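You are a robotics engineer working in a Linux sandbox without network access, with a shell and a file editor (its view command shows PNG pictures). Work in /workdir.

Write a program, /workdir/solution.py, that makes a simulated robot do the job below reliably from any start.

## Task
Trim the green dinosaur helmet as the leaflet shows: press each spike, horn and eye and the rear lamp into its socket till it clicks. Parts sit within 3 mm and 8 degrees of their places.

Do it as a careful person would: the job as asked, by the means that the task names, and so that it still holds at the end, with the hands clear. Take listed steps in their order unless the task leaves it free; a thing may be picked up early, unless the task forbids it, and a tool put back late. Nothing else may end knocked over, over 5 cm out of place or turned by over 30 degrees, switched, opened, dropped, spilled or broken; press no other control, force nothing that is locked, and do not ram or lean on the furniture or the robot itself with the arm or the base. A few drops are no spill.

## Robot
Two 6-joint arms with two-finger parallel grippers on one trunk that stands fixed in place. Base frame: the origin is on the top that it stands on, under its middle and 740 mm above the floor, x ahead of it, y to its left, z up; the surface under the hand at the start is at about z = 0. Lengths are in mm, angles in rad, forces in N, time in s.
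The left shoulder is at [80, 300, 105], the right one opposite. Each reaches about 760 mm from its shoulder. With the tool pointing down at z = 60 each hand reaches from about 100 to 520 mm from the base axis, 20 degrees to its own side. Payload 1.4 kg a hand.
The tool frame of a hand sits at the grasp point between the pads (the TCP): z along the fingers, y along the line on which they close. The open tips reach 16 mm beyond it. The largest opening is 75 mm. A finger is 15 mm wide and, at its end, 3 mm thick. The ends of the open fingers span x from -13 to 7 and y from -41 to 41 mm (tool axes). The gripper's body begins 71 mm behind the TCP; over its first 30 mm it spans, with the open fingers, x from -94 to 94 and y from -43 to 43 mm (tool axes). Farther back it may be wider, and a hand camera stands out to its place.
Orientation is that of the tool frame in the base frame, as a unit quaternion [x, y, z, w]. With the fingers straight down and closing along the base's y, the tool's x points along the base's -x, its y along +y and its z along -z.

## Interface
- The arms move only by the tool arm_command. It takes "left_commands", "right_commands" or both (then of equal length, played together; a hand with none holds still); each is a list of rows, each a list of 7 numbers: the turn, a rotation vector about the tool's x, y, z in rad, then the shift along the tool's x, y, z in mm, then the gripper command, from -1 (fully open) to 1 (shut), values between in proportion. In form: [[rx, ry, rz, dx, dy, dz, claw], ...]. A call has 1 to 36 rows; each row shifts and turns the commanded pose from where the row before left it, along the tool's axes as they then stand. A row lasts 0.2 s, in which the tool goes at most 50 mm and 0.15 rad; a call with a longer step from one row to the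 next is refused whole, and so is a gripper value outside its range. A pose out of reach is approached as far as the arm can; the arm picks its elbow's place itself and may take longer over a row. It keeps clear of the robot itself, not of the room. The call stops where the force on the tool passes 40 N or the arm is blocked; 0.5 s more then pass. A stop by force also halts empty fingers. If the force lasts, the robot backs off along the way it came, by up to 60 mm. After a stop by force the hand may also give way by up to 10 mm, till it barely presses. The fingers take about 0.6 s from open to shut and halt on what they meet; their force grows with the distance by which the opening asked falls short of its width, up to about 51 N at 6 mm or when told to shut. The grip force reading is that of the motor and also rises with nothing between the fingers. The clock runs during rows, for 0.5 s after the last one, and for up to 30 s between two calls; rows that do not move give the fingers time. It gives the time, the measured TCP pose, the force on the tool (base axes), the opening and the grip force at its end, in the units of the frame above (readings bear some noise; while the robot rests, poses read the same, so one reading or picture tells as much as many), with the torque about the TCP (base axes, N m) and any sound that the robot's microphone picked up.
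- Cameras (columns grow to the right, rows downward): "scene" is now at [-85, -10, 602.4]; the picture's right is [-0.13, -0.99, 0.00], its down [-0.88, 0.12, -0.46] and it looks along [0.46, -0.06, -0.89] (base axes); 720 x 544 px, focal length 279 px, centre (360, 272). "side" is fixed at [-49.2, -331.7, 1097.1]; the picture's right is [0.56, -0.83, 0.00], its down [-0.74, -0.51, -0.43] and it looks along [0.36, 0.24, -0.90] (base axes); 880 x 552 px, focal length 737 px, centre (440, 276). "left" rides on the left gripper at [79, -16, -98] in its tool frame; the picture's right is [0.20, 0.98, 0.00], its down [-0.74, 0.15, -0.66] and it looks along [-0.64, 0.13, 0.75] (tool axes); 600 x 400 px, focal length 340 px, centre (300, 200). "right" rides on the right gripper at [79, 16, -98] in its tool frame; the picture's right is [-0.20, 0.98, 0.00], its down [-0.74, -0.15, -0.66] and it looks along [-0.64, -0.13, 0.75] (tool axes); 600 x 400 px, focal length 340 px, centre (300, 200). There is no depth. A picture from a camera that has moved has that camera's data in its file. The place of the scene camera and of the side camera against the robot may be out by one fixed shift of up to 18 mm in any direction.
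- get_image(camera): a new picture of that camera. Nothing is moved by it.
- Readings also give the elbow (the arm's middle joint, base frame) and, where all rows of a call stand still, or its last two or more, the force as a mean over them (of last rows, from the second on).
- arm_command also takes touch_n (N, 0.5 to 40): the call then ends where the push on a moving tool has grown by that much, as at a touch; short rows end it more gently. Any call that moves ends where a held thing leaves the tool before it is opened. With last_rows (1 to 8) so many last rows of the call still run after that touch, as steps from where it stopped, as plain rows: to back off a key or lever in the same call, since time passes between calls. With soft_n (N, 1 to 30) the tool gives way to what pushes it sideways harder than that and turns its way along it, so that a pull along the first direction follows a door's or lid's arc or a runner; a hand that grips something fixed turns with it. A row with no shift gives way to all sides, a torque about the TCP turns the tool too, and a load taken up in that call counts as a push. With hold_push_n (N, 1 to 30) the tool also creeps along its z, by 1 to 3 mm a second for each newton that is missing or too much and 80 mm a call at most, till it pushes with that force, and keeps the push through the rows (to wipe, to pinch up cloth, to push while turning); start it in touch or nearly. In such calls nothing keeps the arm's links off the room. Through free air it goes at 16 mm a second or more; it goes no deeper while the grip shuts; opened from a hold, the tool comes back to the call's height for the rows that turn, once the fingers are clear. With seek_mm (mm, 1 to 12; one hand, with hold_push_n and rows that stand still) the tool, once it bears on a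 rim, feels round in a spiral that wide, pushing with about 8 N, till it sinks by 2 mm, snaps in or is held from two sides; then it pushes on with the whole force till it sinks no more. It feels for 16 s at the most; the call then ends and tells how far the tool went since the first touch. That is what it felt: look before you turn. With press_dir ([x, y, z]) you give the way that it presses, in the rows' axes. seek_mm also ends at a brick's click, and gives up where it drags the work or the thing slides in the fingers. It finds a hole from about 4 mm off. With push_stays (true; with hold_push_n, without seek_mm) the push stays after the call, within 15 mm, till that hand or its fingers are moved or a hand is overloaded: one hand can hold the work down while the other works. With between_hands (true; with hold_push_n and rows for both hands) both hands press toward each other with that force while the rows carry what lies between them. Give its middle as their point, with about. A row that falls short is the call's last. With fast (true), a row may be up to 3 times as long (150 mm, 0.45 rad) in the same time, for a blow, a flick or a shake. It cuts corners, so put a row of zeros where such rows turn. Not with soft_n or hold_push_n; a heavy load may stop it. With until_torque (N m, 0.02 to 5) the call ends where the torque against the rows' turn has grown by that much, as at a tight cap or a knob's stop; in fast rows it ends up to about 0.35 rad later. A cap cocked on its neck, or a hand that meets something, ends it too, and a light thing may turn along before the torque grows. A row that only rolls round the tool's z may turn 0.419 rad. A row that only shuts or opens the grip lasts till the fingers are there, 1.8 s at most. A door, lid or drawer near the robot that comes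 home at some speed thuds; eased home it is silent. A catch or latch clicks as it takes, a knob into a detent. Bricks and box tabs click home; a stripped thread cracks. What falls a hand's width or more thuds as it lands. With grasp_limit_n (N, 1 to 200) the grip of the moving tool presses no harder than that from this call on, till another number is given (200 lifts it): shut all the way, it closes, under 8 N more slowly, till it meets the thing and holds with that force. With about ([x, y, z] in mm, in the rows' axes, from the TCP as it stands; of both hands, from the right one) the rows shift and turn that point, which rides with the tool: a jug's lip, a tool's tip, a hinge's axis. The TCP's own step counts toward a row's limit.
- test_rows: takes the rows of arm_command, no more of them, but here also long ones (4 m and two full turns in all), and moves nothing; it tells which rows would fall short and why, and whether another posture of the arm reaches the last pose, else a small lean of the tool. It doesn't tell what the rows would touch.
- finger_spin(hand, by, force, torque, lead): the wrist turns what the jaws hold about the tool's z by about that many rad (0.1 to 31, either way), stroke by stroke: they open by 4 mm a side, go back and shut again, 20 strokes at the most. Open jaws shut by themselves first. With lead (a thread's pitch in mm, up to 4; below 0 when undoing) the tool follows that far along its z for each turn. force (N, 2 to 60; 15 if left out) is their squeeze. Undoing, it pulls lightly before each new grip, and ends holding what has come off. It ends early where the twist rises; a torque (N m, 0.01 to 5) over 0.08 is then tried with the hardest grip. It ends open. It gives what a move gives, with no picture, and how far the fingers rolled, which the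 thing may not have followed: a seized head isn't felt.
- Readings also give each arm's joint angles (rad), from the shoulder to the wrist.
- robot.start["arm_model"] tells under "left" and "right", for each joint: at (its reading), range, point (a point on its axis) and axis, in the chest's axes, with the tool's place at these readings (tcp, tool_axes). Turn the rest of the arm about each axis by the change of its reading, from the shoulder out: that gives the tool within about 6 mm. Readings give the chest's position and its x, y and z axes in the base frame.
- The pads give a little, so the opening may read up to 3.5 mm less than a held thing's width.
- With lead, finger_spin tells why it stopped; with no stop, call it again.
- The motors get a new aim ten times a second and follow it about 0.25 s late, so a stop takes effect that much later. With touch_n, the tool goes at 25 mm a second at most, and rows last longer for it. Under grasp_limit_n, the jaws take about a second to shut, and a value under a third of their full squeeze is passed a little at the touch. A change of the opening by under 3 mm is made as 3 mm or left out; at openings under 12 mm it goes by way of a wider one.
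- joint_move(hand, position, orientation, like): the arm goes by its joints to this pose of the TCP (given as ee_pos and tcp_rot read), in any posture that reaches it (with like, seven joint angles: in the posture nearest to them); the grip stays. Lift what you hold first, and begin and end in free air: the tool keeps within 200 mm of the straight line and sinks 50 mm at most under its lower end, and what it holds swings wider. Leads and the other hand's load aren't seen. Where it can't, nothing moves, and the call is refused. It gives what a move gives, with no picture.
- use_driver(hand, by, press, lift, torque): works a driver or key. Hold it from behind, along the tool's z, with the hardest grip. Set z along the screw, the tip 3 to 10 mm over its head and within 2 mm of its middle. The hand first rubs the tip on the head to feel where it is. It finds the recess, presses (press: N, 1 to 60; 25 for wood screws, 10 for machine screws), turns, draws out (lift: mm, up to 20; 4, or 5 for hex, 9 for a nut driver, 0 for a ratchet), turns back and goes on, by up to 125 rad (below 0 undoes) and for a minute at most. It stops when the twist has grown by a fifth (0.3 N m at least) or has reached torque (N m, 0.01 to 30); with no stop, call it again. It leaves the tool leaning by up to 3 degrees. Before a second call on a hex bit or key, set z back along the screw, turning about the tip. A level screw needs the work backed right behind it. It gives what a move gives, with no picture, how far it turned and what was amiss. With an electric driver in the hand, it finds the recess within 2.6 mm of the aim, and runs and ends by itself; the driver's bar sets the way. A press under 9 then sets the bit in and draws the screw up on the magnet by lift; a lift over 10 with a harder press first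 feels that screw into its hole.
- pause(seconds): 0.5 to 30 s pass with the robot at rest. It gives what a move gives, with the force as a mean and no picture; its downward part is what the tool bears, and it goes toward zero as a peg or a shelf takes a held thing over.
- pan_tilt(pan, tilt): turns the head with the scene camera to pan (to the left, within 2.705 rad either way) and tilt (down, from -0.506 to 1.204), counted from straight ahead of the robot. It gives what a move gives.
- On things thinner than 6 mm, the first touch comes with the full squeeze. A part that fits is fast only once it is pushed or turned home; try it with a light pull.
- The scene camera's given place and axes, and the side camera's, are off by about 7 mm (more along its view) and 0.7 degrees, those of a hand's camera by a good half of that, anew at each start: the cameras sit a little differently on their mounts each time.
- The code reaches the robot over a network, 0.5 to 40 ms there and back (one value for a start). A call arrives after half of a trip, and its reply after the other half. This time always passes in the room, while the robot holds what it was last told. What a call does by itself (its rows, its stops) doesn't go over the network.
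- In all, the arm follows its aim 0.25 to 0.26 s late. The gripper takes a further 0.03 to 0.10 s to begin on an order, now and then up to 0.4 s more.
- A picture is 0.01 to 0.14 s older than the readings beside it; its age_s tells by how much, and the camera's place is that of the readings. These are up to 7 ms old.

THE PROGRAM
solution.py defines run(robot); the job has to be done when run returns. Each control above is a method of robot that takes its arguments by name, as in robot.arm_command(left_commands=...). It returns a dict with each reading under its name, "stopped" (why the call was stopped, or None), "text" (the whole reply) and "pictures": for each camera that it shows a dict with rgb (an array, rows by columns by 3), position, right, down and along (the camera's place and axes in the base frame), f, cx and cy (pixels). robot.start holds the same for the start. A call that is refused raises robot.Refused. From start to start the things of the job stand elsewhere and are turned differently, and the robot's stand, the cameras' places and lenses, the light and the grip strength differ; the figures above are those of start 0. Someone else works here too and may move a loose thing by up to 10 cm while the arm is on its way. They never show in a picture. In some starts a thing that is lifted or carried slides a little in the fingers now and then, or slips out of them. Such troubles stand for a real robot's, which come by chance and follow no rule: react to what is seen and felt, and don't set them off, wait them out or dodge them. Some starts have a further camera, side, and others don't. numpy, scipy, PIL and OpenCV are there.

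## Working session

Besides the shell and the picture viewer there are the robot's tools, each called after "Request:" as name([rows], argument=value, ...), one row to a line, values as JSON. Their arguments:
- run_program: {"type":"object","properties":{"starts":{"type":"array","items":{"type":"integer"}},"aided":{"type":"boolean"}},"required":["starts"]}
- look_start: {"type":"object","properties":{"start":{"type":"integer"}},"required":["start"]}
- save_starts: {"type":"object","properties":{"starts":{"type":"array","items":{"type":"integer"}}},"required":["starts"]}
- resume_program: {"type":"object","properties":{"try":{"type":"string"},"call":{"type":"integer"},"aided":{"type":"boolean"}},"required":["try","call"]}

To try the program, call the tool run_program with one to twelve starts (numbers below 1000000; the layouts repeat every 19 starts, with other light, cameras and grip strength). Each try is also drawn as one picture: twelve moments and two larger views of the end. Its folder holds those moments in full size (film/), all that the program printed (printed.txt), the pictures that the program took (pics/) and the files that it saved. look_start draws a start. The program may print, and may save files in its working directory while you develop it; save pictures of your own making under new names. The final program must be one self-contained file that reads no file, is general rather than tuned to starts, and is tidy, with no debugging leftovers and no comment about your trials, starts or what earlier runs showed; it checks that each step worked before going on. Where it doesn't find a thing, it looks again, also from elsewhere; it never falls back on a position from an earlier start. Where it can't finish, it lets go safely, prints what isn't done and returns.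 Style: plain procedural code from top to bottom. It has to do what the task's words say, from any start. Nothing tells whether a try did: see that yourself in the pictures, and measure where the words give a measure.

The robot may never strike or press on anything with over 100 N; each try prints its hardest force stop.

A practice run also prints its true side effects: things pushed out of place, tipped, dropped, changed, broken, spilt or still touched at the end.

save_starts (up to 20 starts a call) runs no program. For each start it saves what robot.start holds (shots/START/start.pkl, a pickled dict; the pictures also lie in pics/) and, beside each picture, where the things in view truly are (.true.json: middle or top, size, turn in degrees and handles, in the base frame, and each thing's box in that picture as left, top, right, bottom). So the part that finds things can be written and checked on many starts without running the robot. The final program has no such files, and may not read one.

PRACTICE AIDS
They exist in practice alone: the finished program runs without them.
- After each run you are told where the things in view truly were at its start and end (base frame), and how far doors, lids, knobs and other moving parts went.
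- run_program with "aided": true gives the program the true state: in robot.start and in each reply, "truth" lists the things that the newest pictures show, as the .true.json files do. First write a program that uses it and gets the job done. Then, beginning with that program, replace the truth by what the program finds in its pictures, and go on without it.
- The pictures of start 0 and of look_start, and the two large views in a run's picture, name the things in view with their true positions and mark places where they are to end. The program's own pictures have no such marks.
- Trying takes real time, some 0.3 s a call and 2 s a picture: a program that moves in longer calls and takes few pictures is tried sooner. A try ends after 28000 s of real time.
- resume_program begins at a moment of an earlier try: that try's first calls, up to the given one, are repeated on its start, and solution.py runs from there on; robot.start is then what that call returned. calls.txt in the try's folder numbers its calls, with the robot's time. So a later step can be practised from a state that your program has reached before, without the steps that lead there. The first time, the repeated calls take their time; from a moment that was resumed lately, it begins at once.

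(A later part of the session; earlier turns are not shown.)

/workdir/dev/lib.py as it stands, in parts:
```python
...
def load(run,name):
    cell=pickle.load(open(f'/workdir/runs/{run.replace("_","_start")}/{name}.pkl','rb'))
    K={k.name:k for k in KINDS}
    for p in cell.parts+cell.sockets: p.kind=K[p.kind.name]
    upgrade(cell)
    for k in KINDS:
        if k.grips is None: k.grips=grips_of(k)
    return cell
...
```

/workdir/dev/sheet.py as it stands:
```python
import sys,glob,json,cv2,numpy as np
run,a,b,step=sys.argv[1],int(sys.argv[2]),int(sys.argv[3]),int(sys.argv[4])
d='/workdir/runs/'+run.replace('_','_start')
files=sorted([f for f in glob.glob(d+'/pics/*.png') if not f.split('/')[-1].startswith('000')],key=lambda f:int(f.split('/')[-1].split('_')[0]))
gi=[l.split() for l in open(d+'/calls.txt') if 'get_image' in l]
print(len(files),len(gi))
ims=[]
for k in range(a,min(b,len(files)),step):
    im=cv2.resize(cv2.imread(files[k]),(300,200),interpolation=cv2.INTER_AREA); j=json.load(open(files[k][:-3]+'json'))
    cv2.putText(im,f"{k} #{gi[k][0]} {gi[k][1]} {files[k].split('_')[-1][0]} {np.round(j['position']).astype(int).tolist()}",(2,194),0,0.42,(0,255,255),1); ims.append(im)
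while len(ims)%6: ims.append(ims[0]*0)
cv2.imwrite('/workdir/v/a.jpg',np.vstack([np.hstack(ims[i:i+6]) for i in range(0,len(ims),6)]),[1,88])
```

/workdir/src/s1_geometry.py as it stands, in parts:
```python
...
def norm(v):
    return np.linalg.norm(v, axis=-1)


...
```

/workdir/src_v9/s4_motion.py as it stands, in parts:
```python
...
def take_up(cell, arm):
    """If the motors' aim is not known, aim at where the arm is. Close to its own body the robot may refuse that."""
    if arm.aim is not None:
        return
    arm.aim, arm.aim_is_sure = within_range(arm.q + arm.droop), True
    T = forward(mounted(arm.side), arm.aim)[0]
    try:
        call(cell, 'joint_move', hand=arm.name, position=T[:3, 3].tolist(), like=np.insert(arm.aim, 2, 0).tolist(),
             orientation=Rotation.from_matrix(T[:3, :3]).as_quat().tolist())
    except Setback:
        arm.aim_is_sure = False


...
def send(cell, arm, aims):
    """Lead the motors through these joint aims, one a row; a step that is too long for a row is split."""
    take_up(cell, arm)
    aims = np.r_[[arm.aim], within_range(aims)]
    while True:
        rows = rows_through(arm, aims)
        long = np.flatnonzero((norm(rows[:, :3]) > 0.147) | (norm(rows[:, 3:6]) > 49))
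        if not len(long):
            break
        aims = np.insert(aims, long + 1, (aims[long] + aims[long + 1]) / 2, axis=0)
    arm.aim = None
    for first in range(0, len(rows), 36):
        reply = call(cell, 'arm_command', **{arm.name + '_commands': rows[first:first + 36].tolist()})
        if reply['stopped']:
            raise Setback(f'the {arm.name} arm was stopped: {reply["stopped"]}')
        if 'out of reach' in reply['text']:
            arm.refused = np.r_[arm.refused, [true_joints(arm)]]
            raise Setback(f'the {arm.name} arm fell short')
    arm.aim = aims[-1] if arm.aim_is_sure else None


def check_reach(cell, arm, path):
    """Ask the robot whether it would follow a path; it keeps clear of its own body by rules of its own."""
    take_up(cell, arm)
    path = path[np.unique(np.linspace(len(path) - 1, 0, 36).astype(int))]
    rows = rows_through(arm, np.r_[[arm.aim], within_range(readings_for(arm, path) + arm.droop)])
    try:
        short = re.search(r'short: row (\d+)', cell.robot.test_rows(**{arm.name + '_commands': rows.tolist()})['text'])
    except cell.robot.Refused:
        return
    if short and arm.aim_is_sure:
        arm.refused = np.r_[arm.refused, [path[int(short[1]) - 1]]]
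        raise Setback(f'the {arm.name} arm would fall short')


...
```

View /workdir/v/a.jpg

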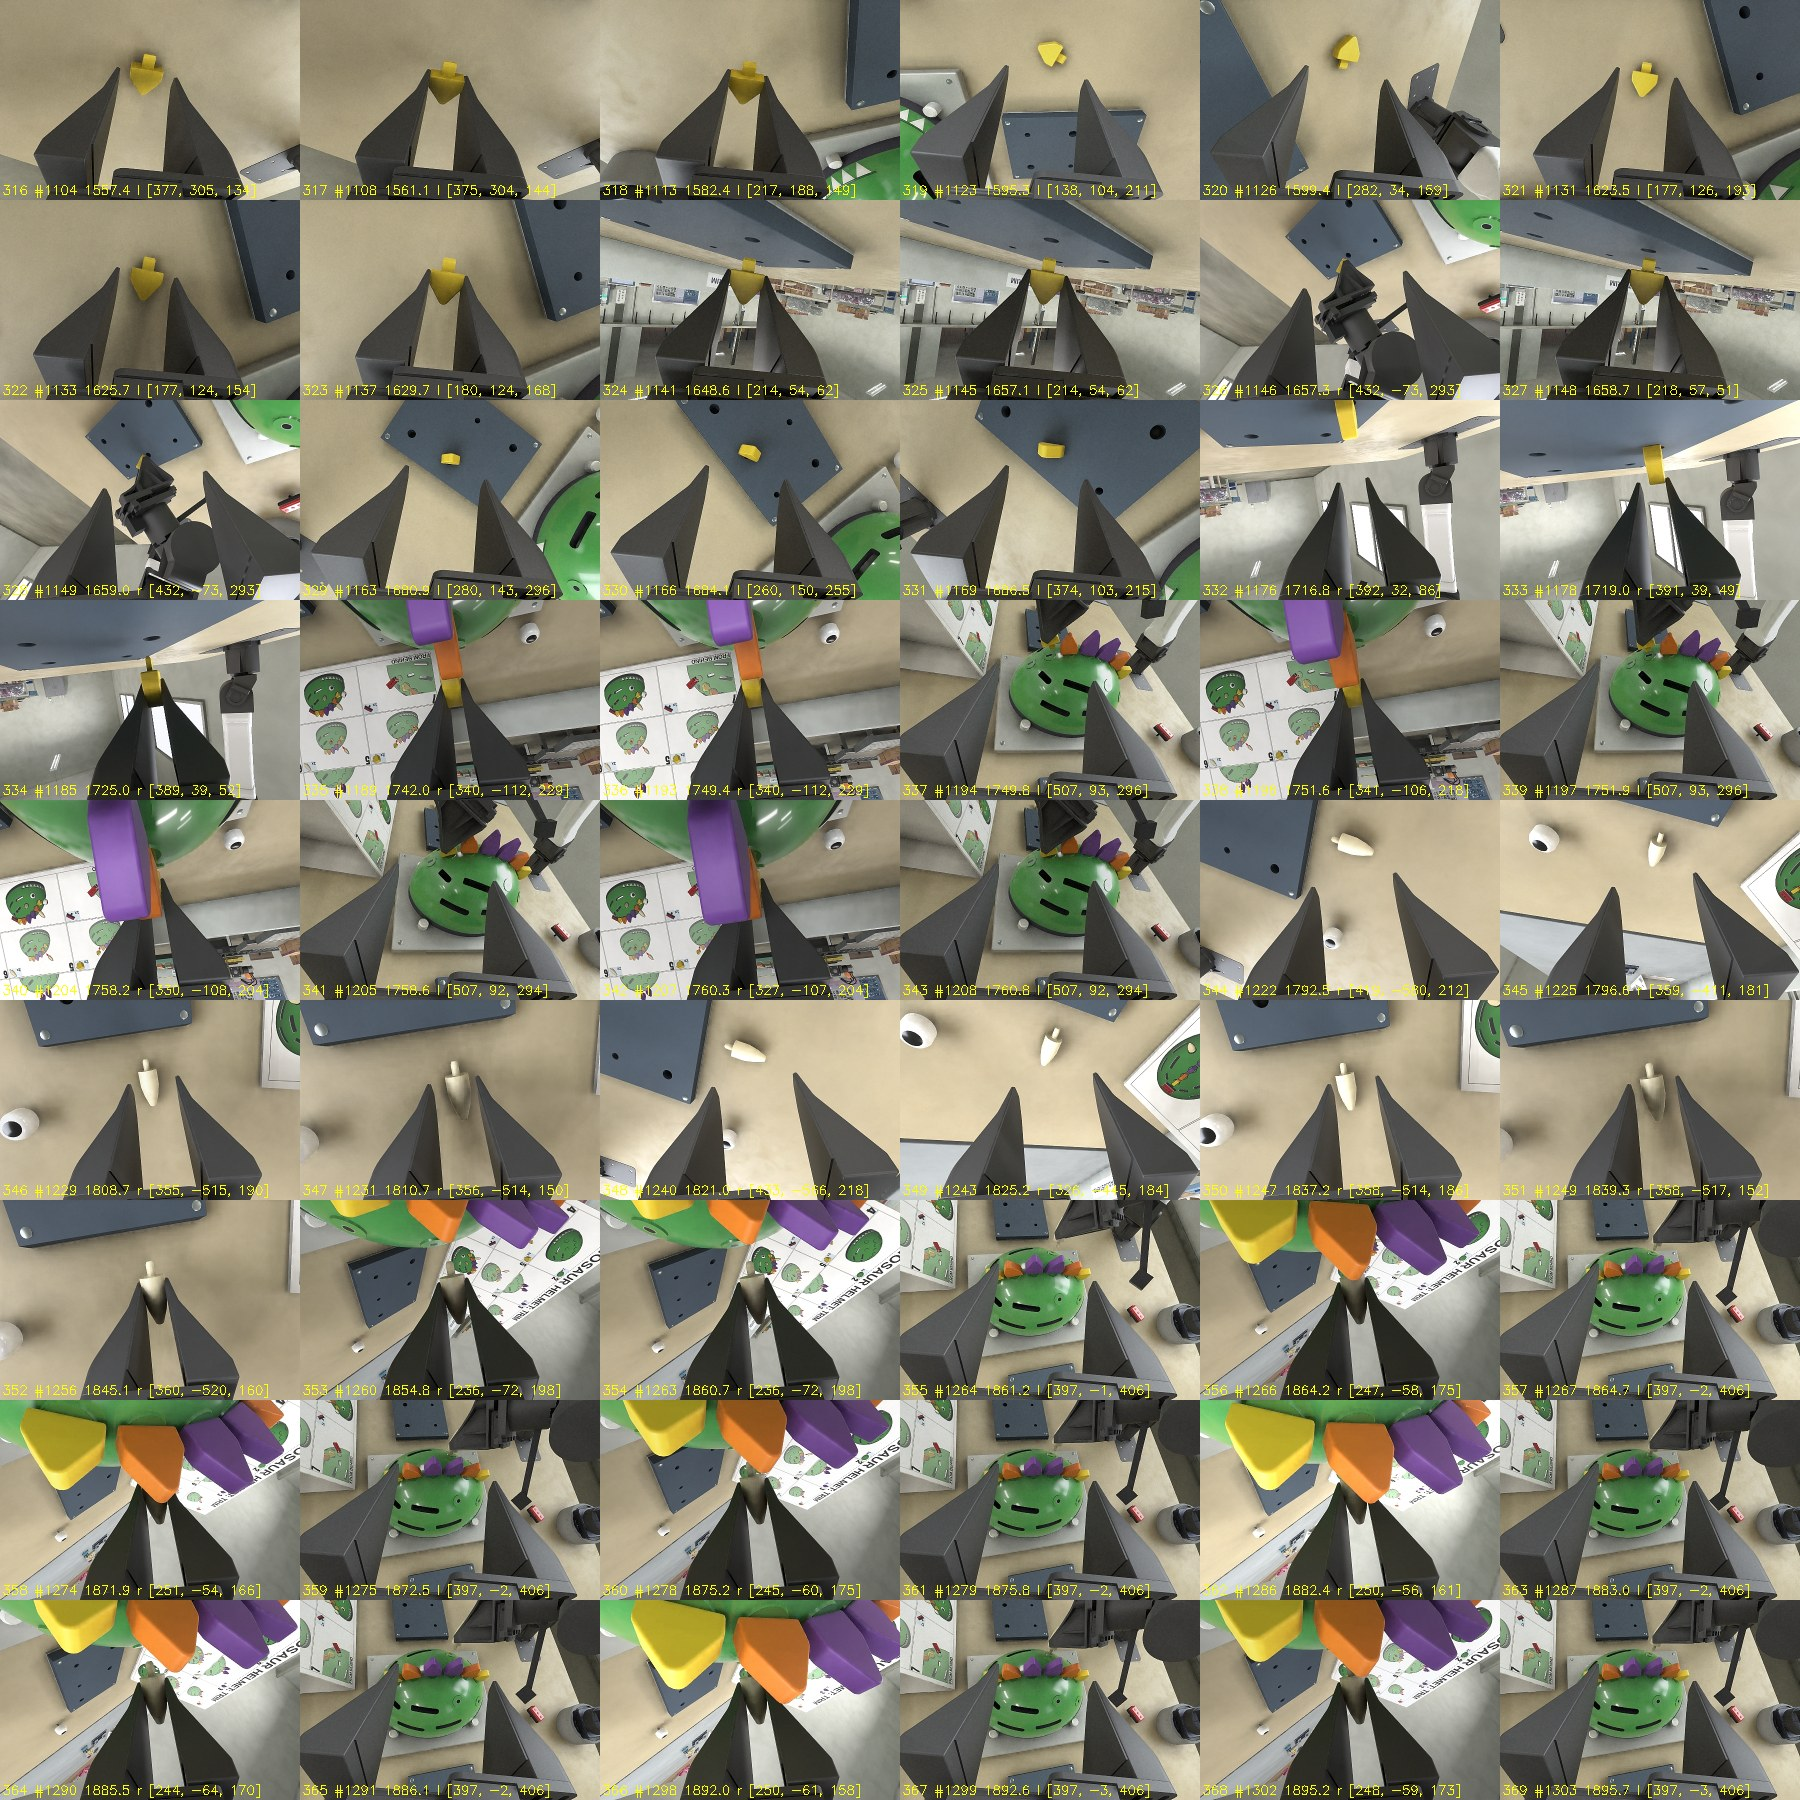

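```bash
cd /workdir; python dev/sheet.py 034_210 380 470 3
```

```text
470 470
```

View /workdir/v/a.jpg

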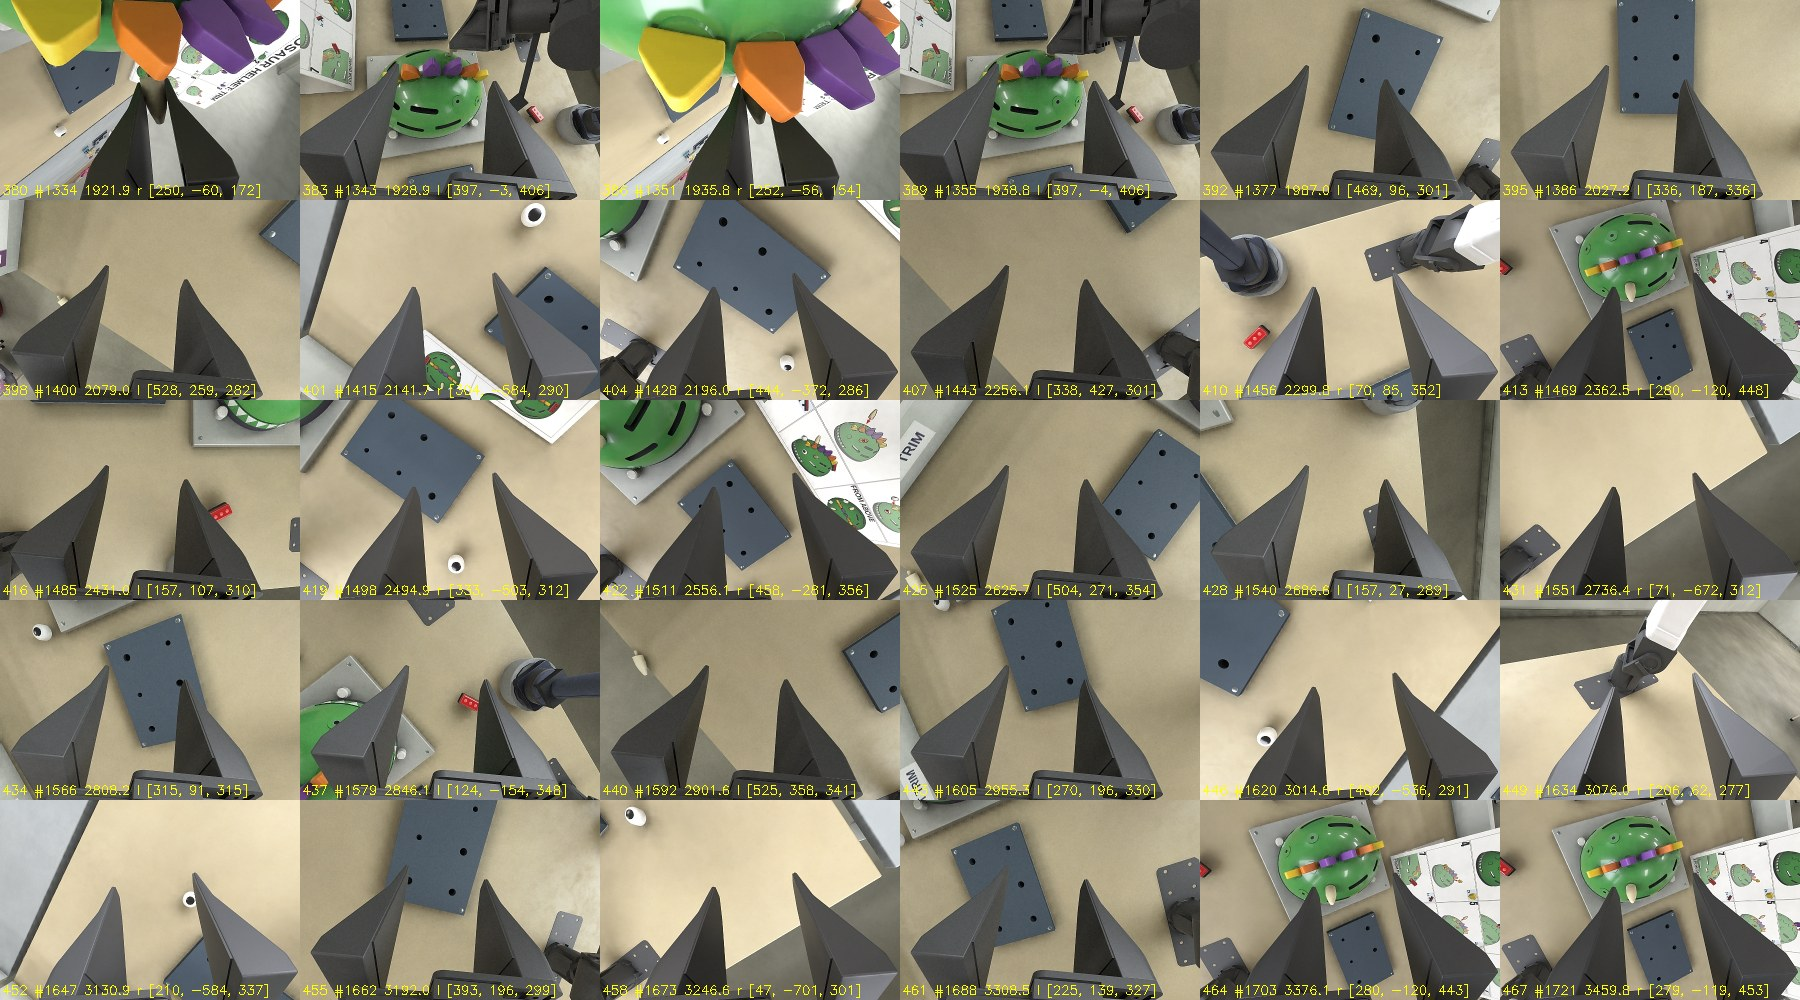

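```bash
cd /workdir; cat > dev/spot.py <<'E'
import sys,glob,json,cv2,numpy as np
run=sys.argv[1]; P=np.array(eval(sys.argv[2]),float); a,b=int(sys.argv[3]),int(sys.argv[4]); R=int(sys.argv[5]) if len(sys.argv)>5 else 60
d='/workdir/runs/'+run.replace('_','_start')
files=sorted([f for f in glob.glob(d+'/pics/*.png') if not f.split('/')[-1].startswith('000')],key=lambda f:int(f.split('/')[-1].split('_')[0]))
gi=[l.split() for l in open(d+'/calls.txt') if 'get_image' in l]
ims=[];last=None
for k in range(a,min(b,len(files))):
    j=json.load(open(files[k][:-3]+'json')); v=P-j['position']; z=v@j['along']
    if z<30: continue
    u=np.array([v@j['right'],v@j['down']])/z*j['f']+(j['cx'],j['cy'])
    if not(10<u[0]<590 and 10<u[1]<330): continue
    if last is not None and np.linalg.norm(last-j['position'])<30: continue
    last=np.array(j['position'])
    im=cv2.imread(files[k]); r=int(R*j['f']/z); im=cv2.copyMakeBorder(im,r,r,r,r,0)[int(u[1]):int(u[1])+2*r,int(u[0]):int(u[0])+2*r]
    im=cv2.resize(im,(150,150)); cv2.putText(im,f"{k} #{gi[k][0]} {float(gi[k][1]):.0f}s",(2,144),0,0.42,(0,255,255),1); ims.append(im)
ims=ims[:60]
while len(ims)%10: ims.append(ims[0]*0)
cv2.imwrite('/workdir/v/a.jpg',np.vstack([np.hstack(ims[i:i+10]) for i in range(0,len(ims),10)]),[1,88])
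E
python dev/spot.py 034_210 "(456,112,20)" 1 395
```

```text
(no output)
```

View /workdir/v/a.jpg

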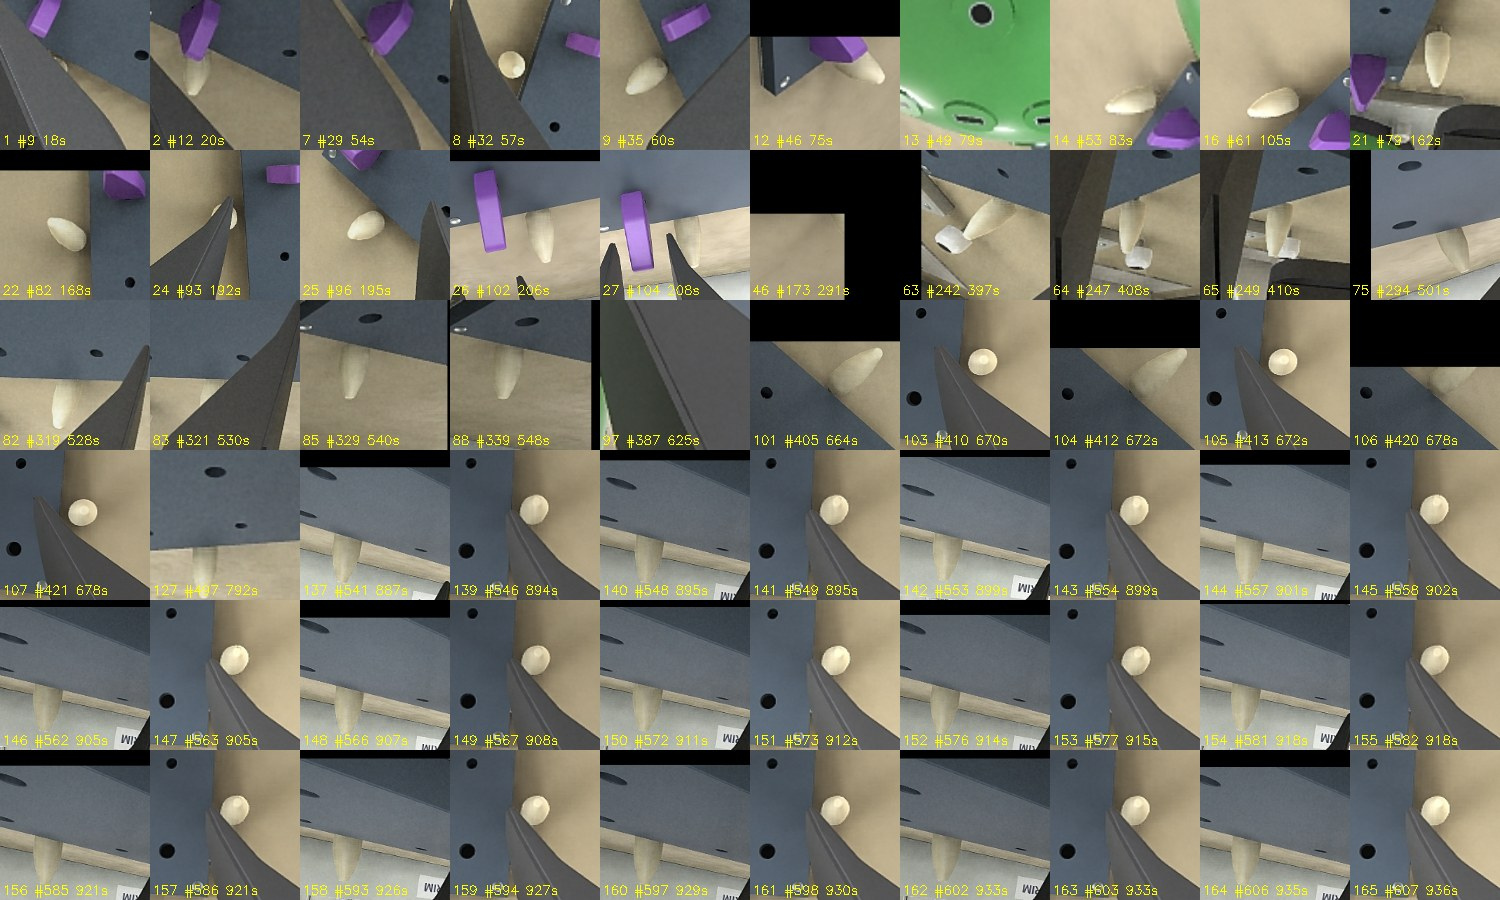

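```bash
cd /workdir; sed -i 's/ims=ims\[:60\]/ims=ims[-40:]/' dev/spot.py; python dev/spot.py 034_210 "(456,112,20)" 255 395 70; cp v/a.jpg v/b.jpg; python dev/sheet.py 034_210 136 154 1; python - <<'E'
import cv2,numpy as np
a=cv2.imread('/workdir/v/a.jpg');b=cv2.imread('/workdir/v/b.jpg');b=cv2.copyMakeBorder(b,0,0,0,300,0)
cv2.imwrite('/workdir/v/a.jpg',np.vstack([b,a[:400]]),[1,88])
E
```

```text
470 470
```

View /workdir/v/a.jpg

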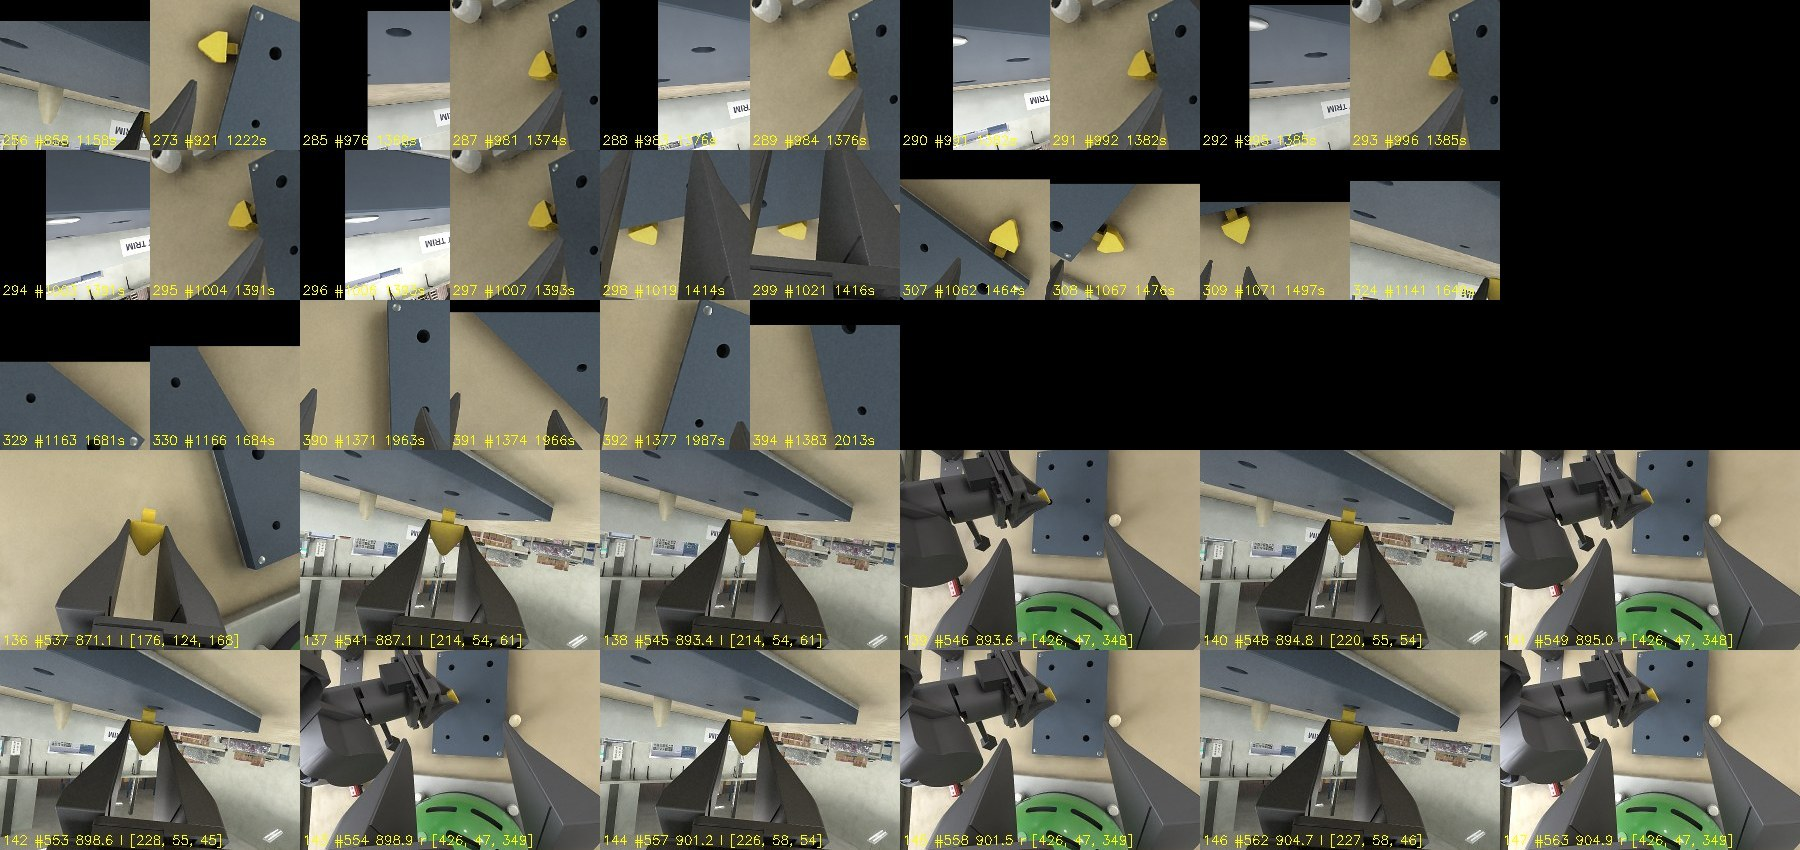

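```bash
cd /workdir; python - <<'E'
import sys,glob,json,cv2,numpy as np
d='/workdir/runs/034_start210'
files=sorted([f for f in glob.glob(d+'/pics/*.png') if not f.split('/')[-1].startswith('000')],key=lambda f:int(f.split('/')[-1].split('_')[0]))
rows=[]
for ks in ((138,140,142,146,150,154),(139,141,143,147,151,155),(158,162,166,170,174,178),(159,163,167,171,175,179)):
    ims=[]
    for k in ks:
        im=cv2.imread(files[k]); left='left' in files[k]
        im=im[70:190,240:360] if left else im[40:160,240:360]
        im=cv2.resize(im,(240,240),interpolation=cv2.INTER_CUBIC); cv2.putText(im,str(k),(2,234),0,0.6,(0,255,255),1); ims.append(im)
    rows.append(np.hstack(ims))
cv2.imwrite('/workdir/v/a.jpg',np.vstack(rows),[1,90])
E
```

```text
(no output)
```

View /workdir/v/a.jpg

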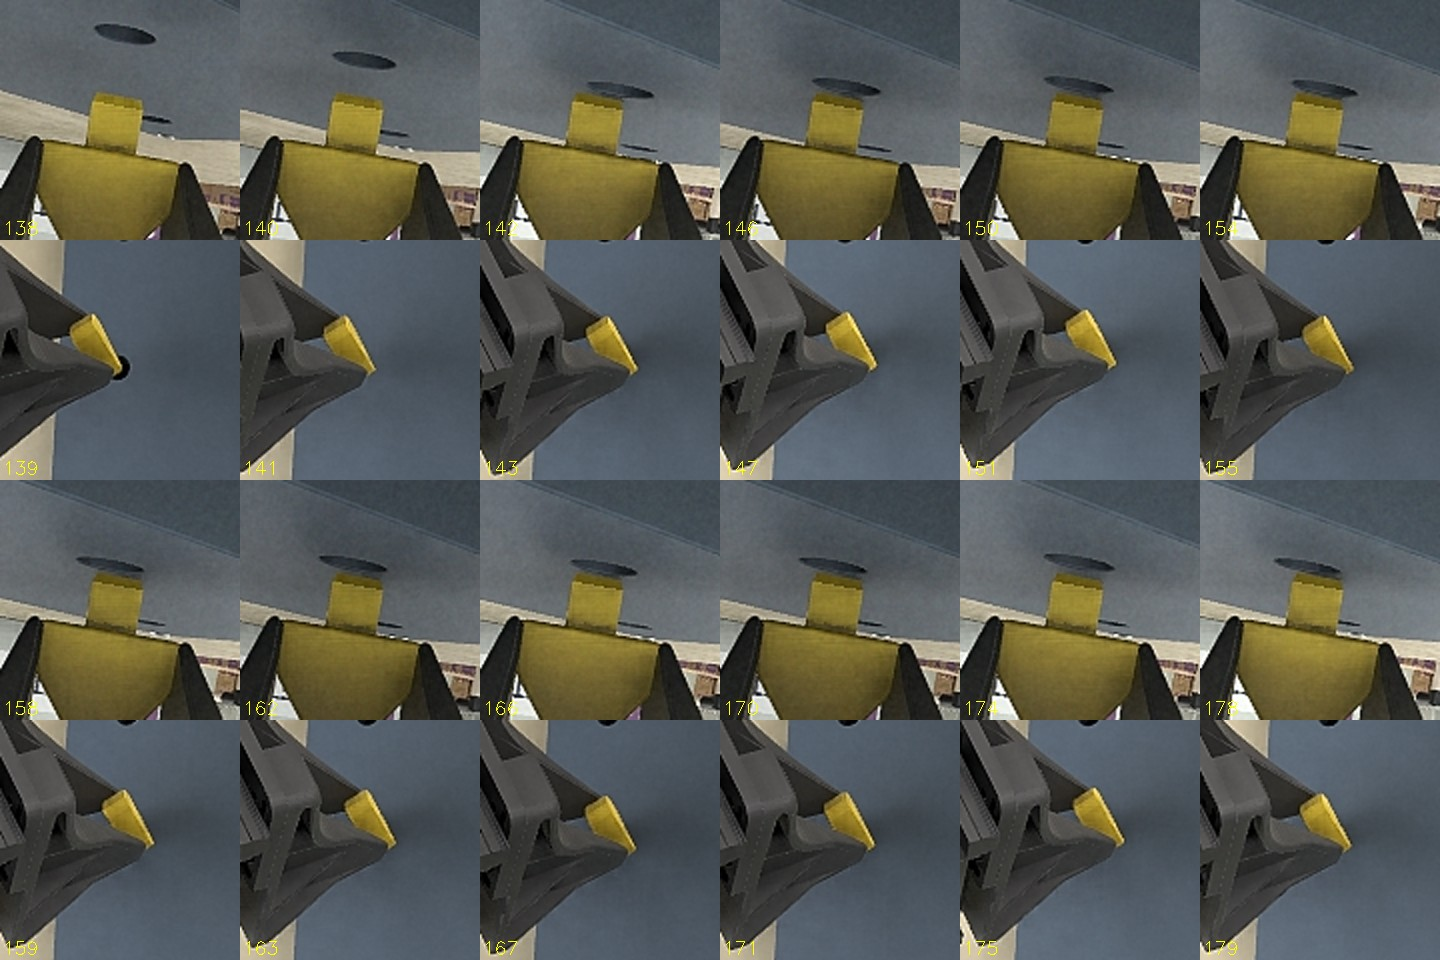

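```bash
cd /workdir; sed -n 925,1000p runs/034_start207/calls.txt | tr '\n' ';' | sed 's/ s / /g;s/arm_command/A/g;s/joint_move/JM/g;s/test_rows/T/g;s/get_image/I/g'; echo; python dev/sheet.py 034_207 236 254 1; cp v/a.jpg v/b.jpg;  python dev/sheet.py 034_203 206 218 1;  python - <<'E'
import cv2,numpy as np
a=cv2.imread('/workdir/v/a.jpg');b=cv2.imread('/workdir/v/b.jpg')
cv2.imwrite('/workdir/v/a.jpg',np.vstack([b,a]),[1,88])
E
grep -h "out of reach" -r runs/*/printed.txt | grep -v "a pose" | head -3 | cut -c1-400
```

```text
925 1359.6 A;926 1360.6 A;927 1361.7 A;928 1362.5 A;929 1363.2 A;930 1364.0 A;931 1364.7 A;932 1365.0 T;933 1368.5 A;934 1369.8 A;935 1369.9 T;936 1373.8 A;937 1373.8 I;938 1387.3 T;939 1391.5 A;940 1391.7 T;941 1396.1 A;942 1396.2 I;943 1397.7 A;944 1397.8 T;945 1402.0 A;946 1403.0 A;947 1403.2 T;948 1409.3 A;949 1409.4 I;950 1418.8 A;951 1418.9 T;952 1424.8 A;953 1426.0 A;954 1426.1 T;955 1431.1 A;956 1431.2 I;957 1432.7 A;958 1433.8 A;959 1435.0 A;960 1435.9 A;961 1438.7 A;962 1439.8 A;963 1441.3 A;964 1442.4 A;965 1443.4 A;966 1443.5 T;967 1447.2 A;968 1447.3 I;969 1448.7 A;970 1448.8 T;971 1452.9 A;972 1453.0 I;973 1478.5 A;974 1479.4 A;975 1479.5 T;976 1493.0 T;977 1493.1 T;978 1495.8 A;979 1496.0 T;980 1499.8 A;981 1499.9 I;982 1514.6 T;983 1518.1 A;984 1518.3 T;985 1536.8 A;986 1536.9 T;987 1541.1 A;988 1541.1 I;989 1542.8 A;990 1544.0 A;991 1545.1 A;992 1546.3 A;993 1547.2 JM;994 1548.8 A;995 1549.6 JM;996 1550.3 A;997 1551.2 JM;998 1552.0 A;999 1552.9 JM;1000 1553.6 A;
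254 254
238 238
left hand out of reach, approached as far as the arm can: row 2 (row 2: joint 4 at its end (1 is at the shoulder); short by 5.0 mm and 0.0 rad)
None ['time: 372.9', 'right hand out of reach, approached as far as the arm can: row 3 (row 3: joint 4 at its end (1 is at the shoulder); short by 16.0 mm and 0.052 rad)', "right joints allow a turn about the tool's z of: [2.443, 0.0]"] [1.585, 0.185, 0.0, 2.042, 1.52, 1.682, -1.159]
```

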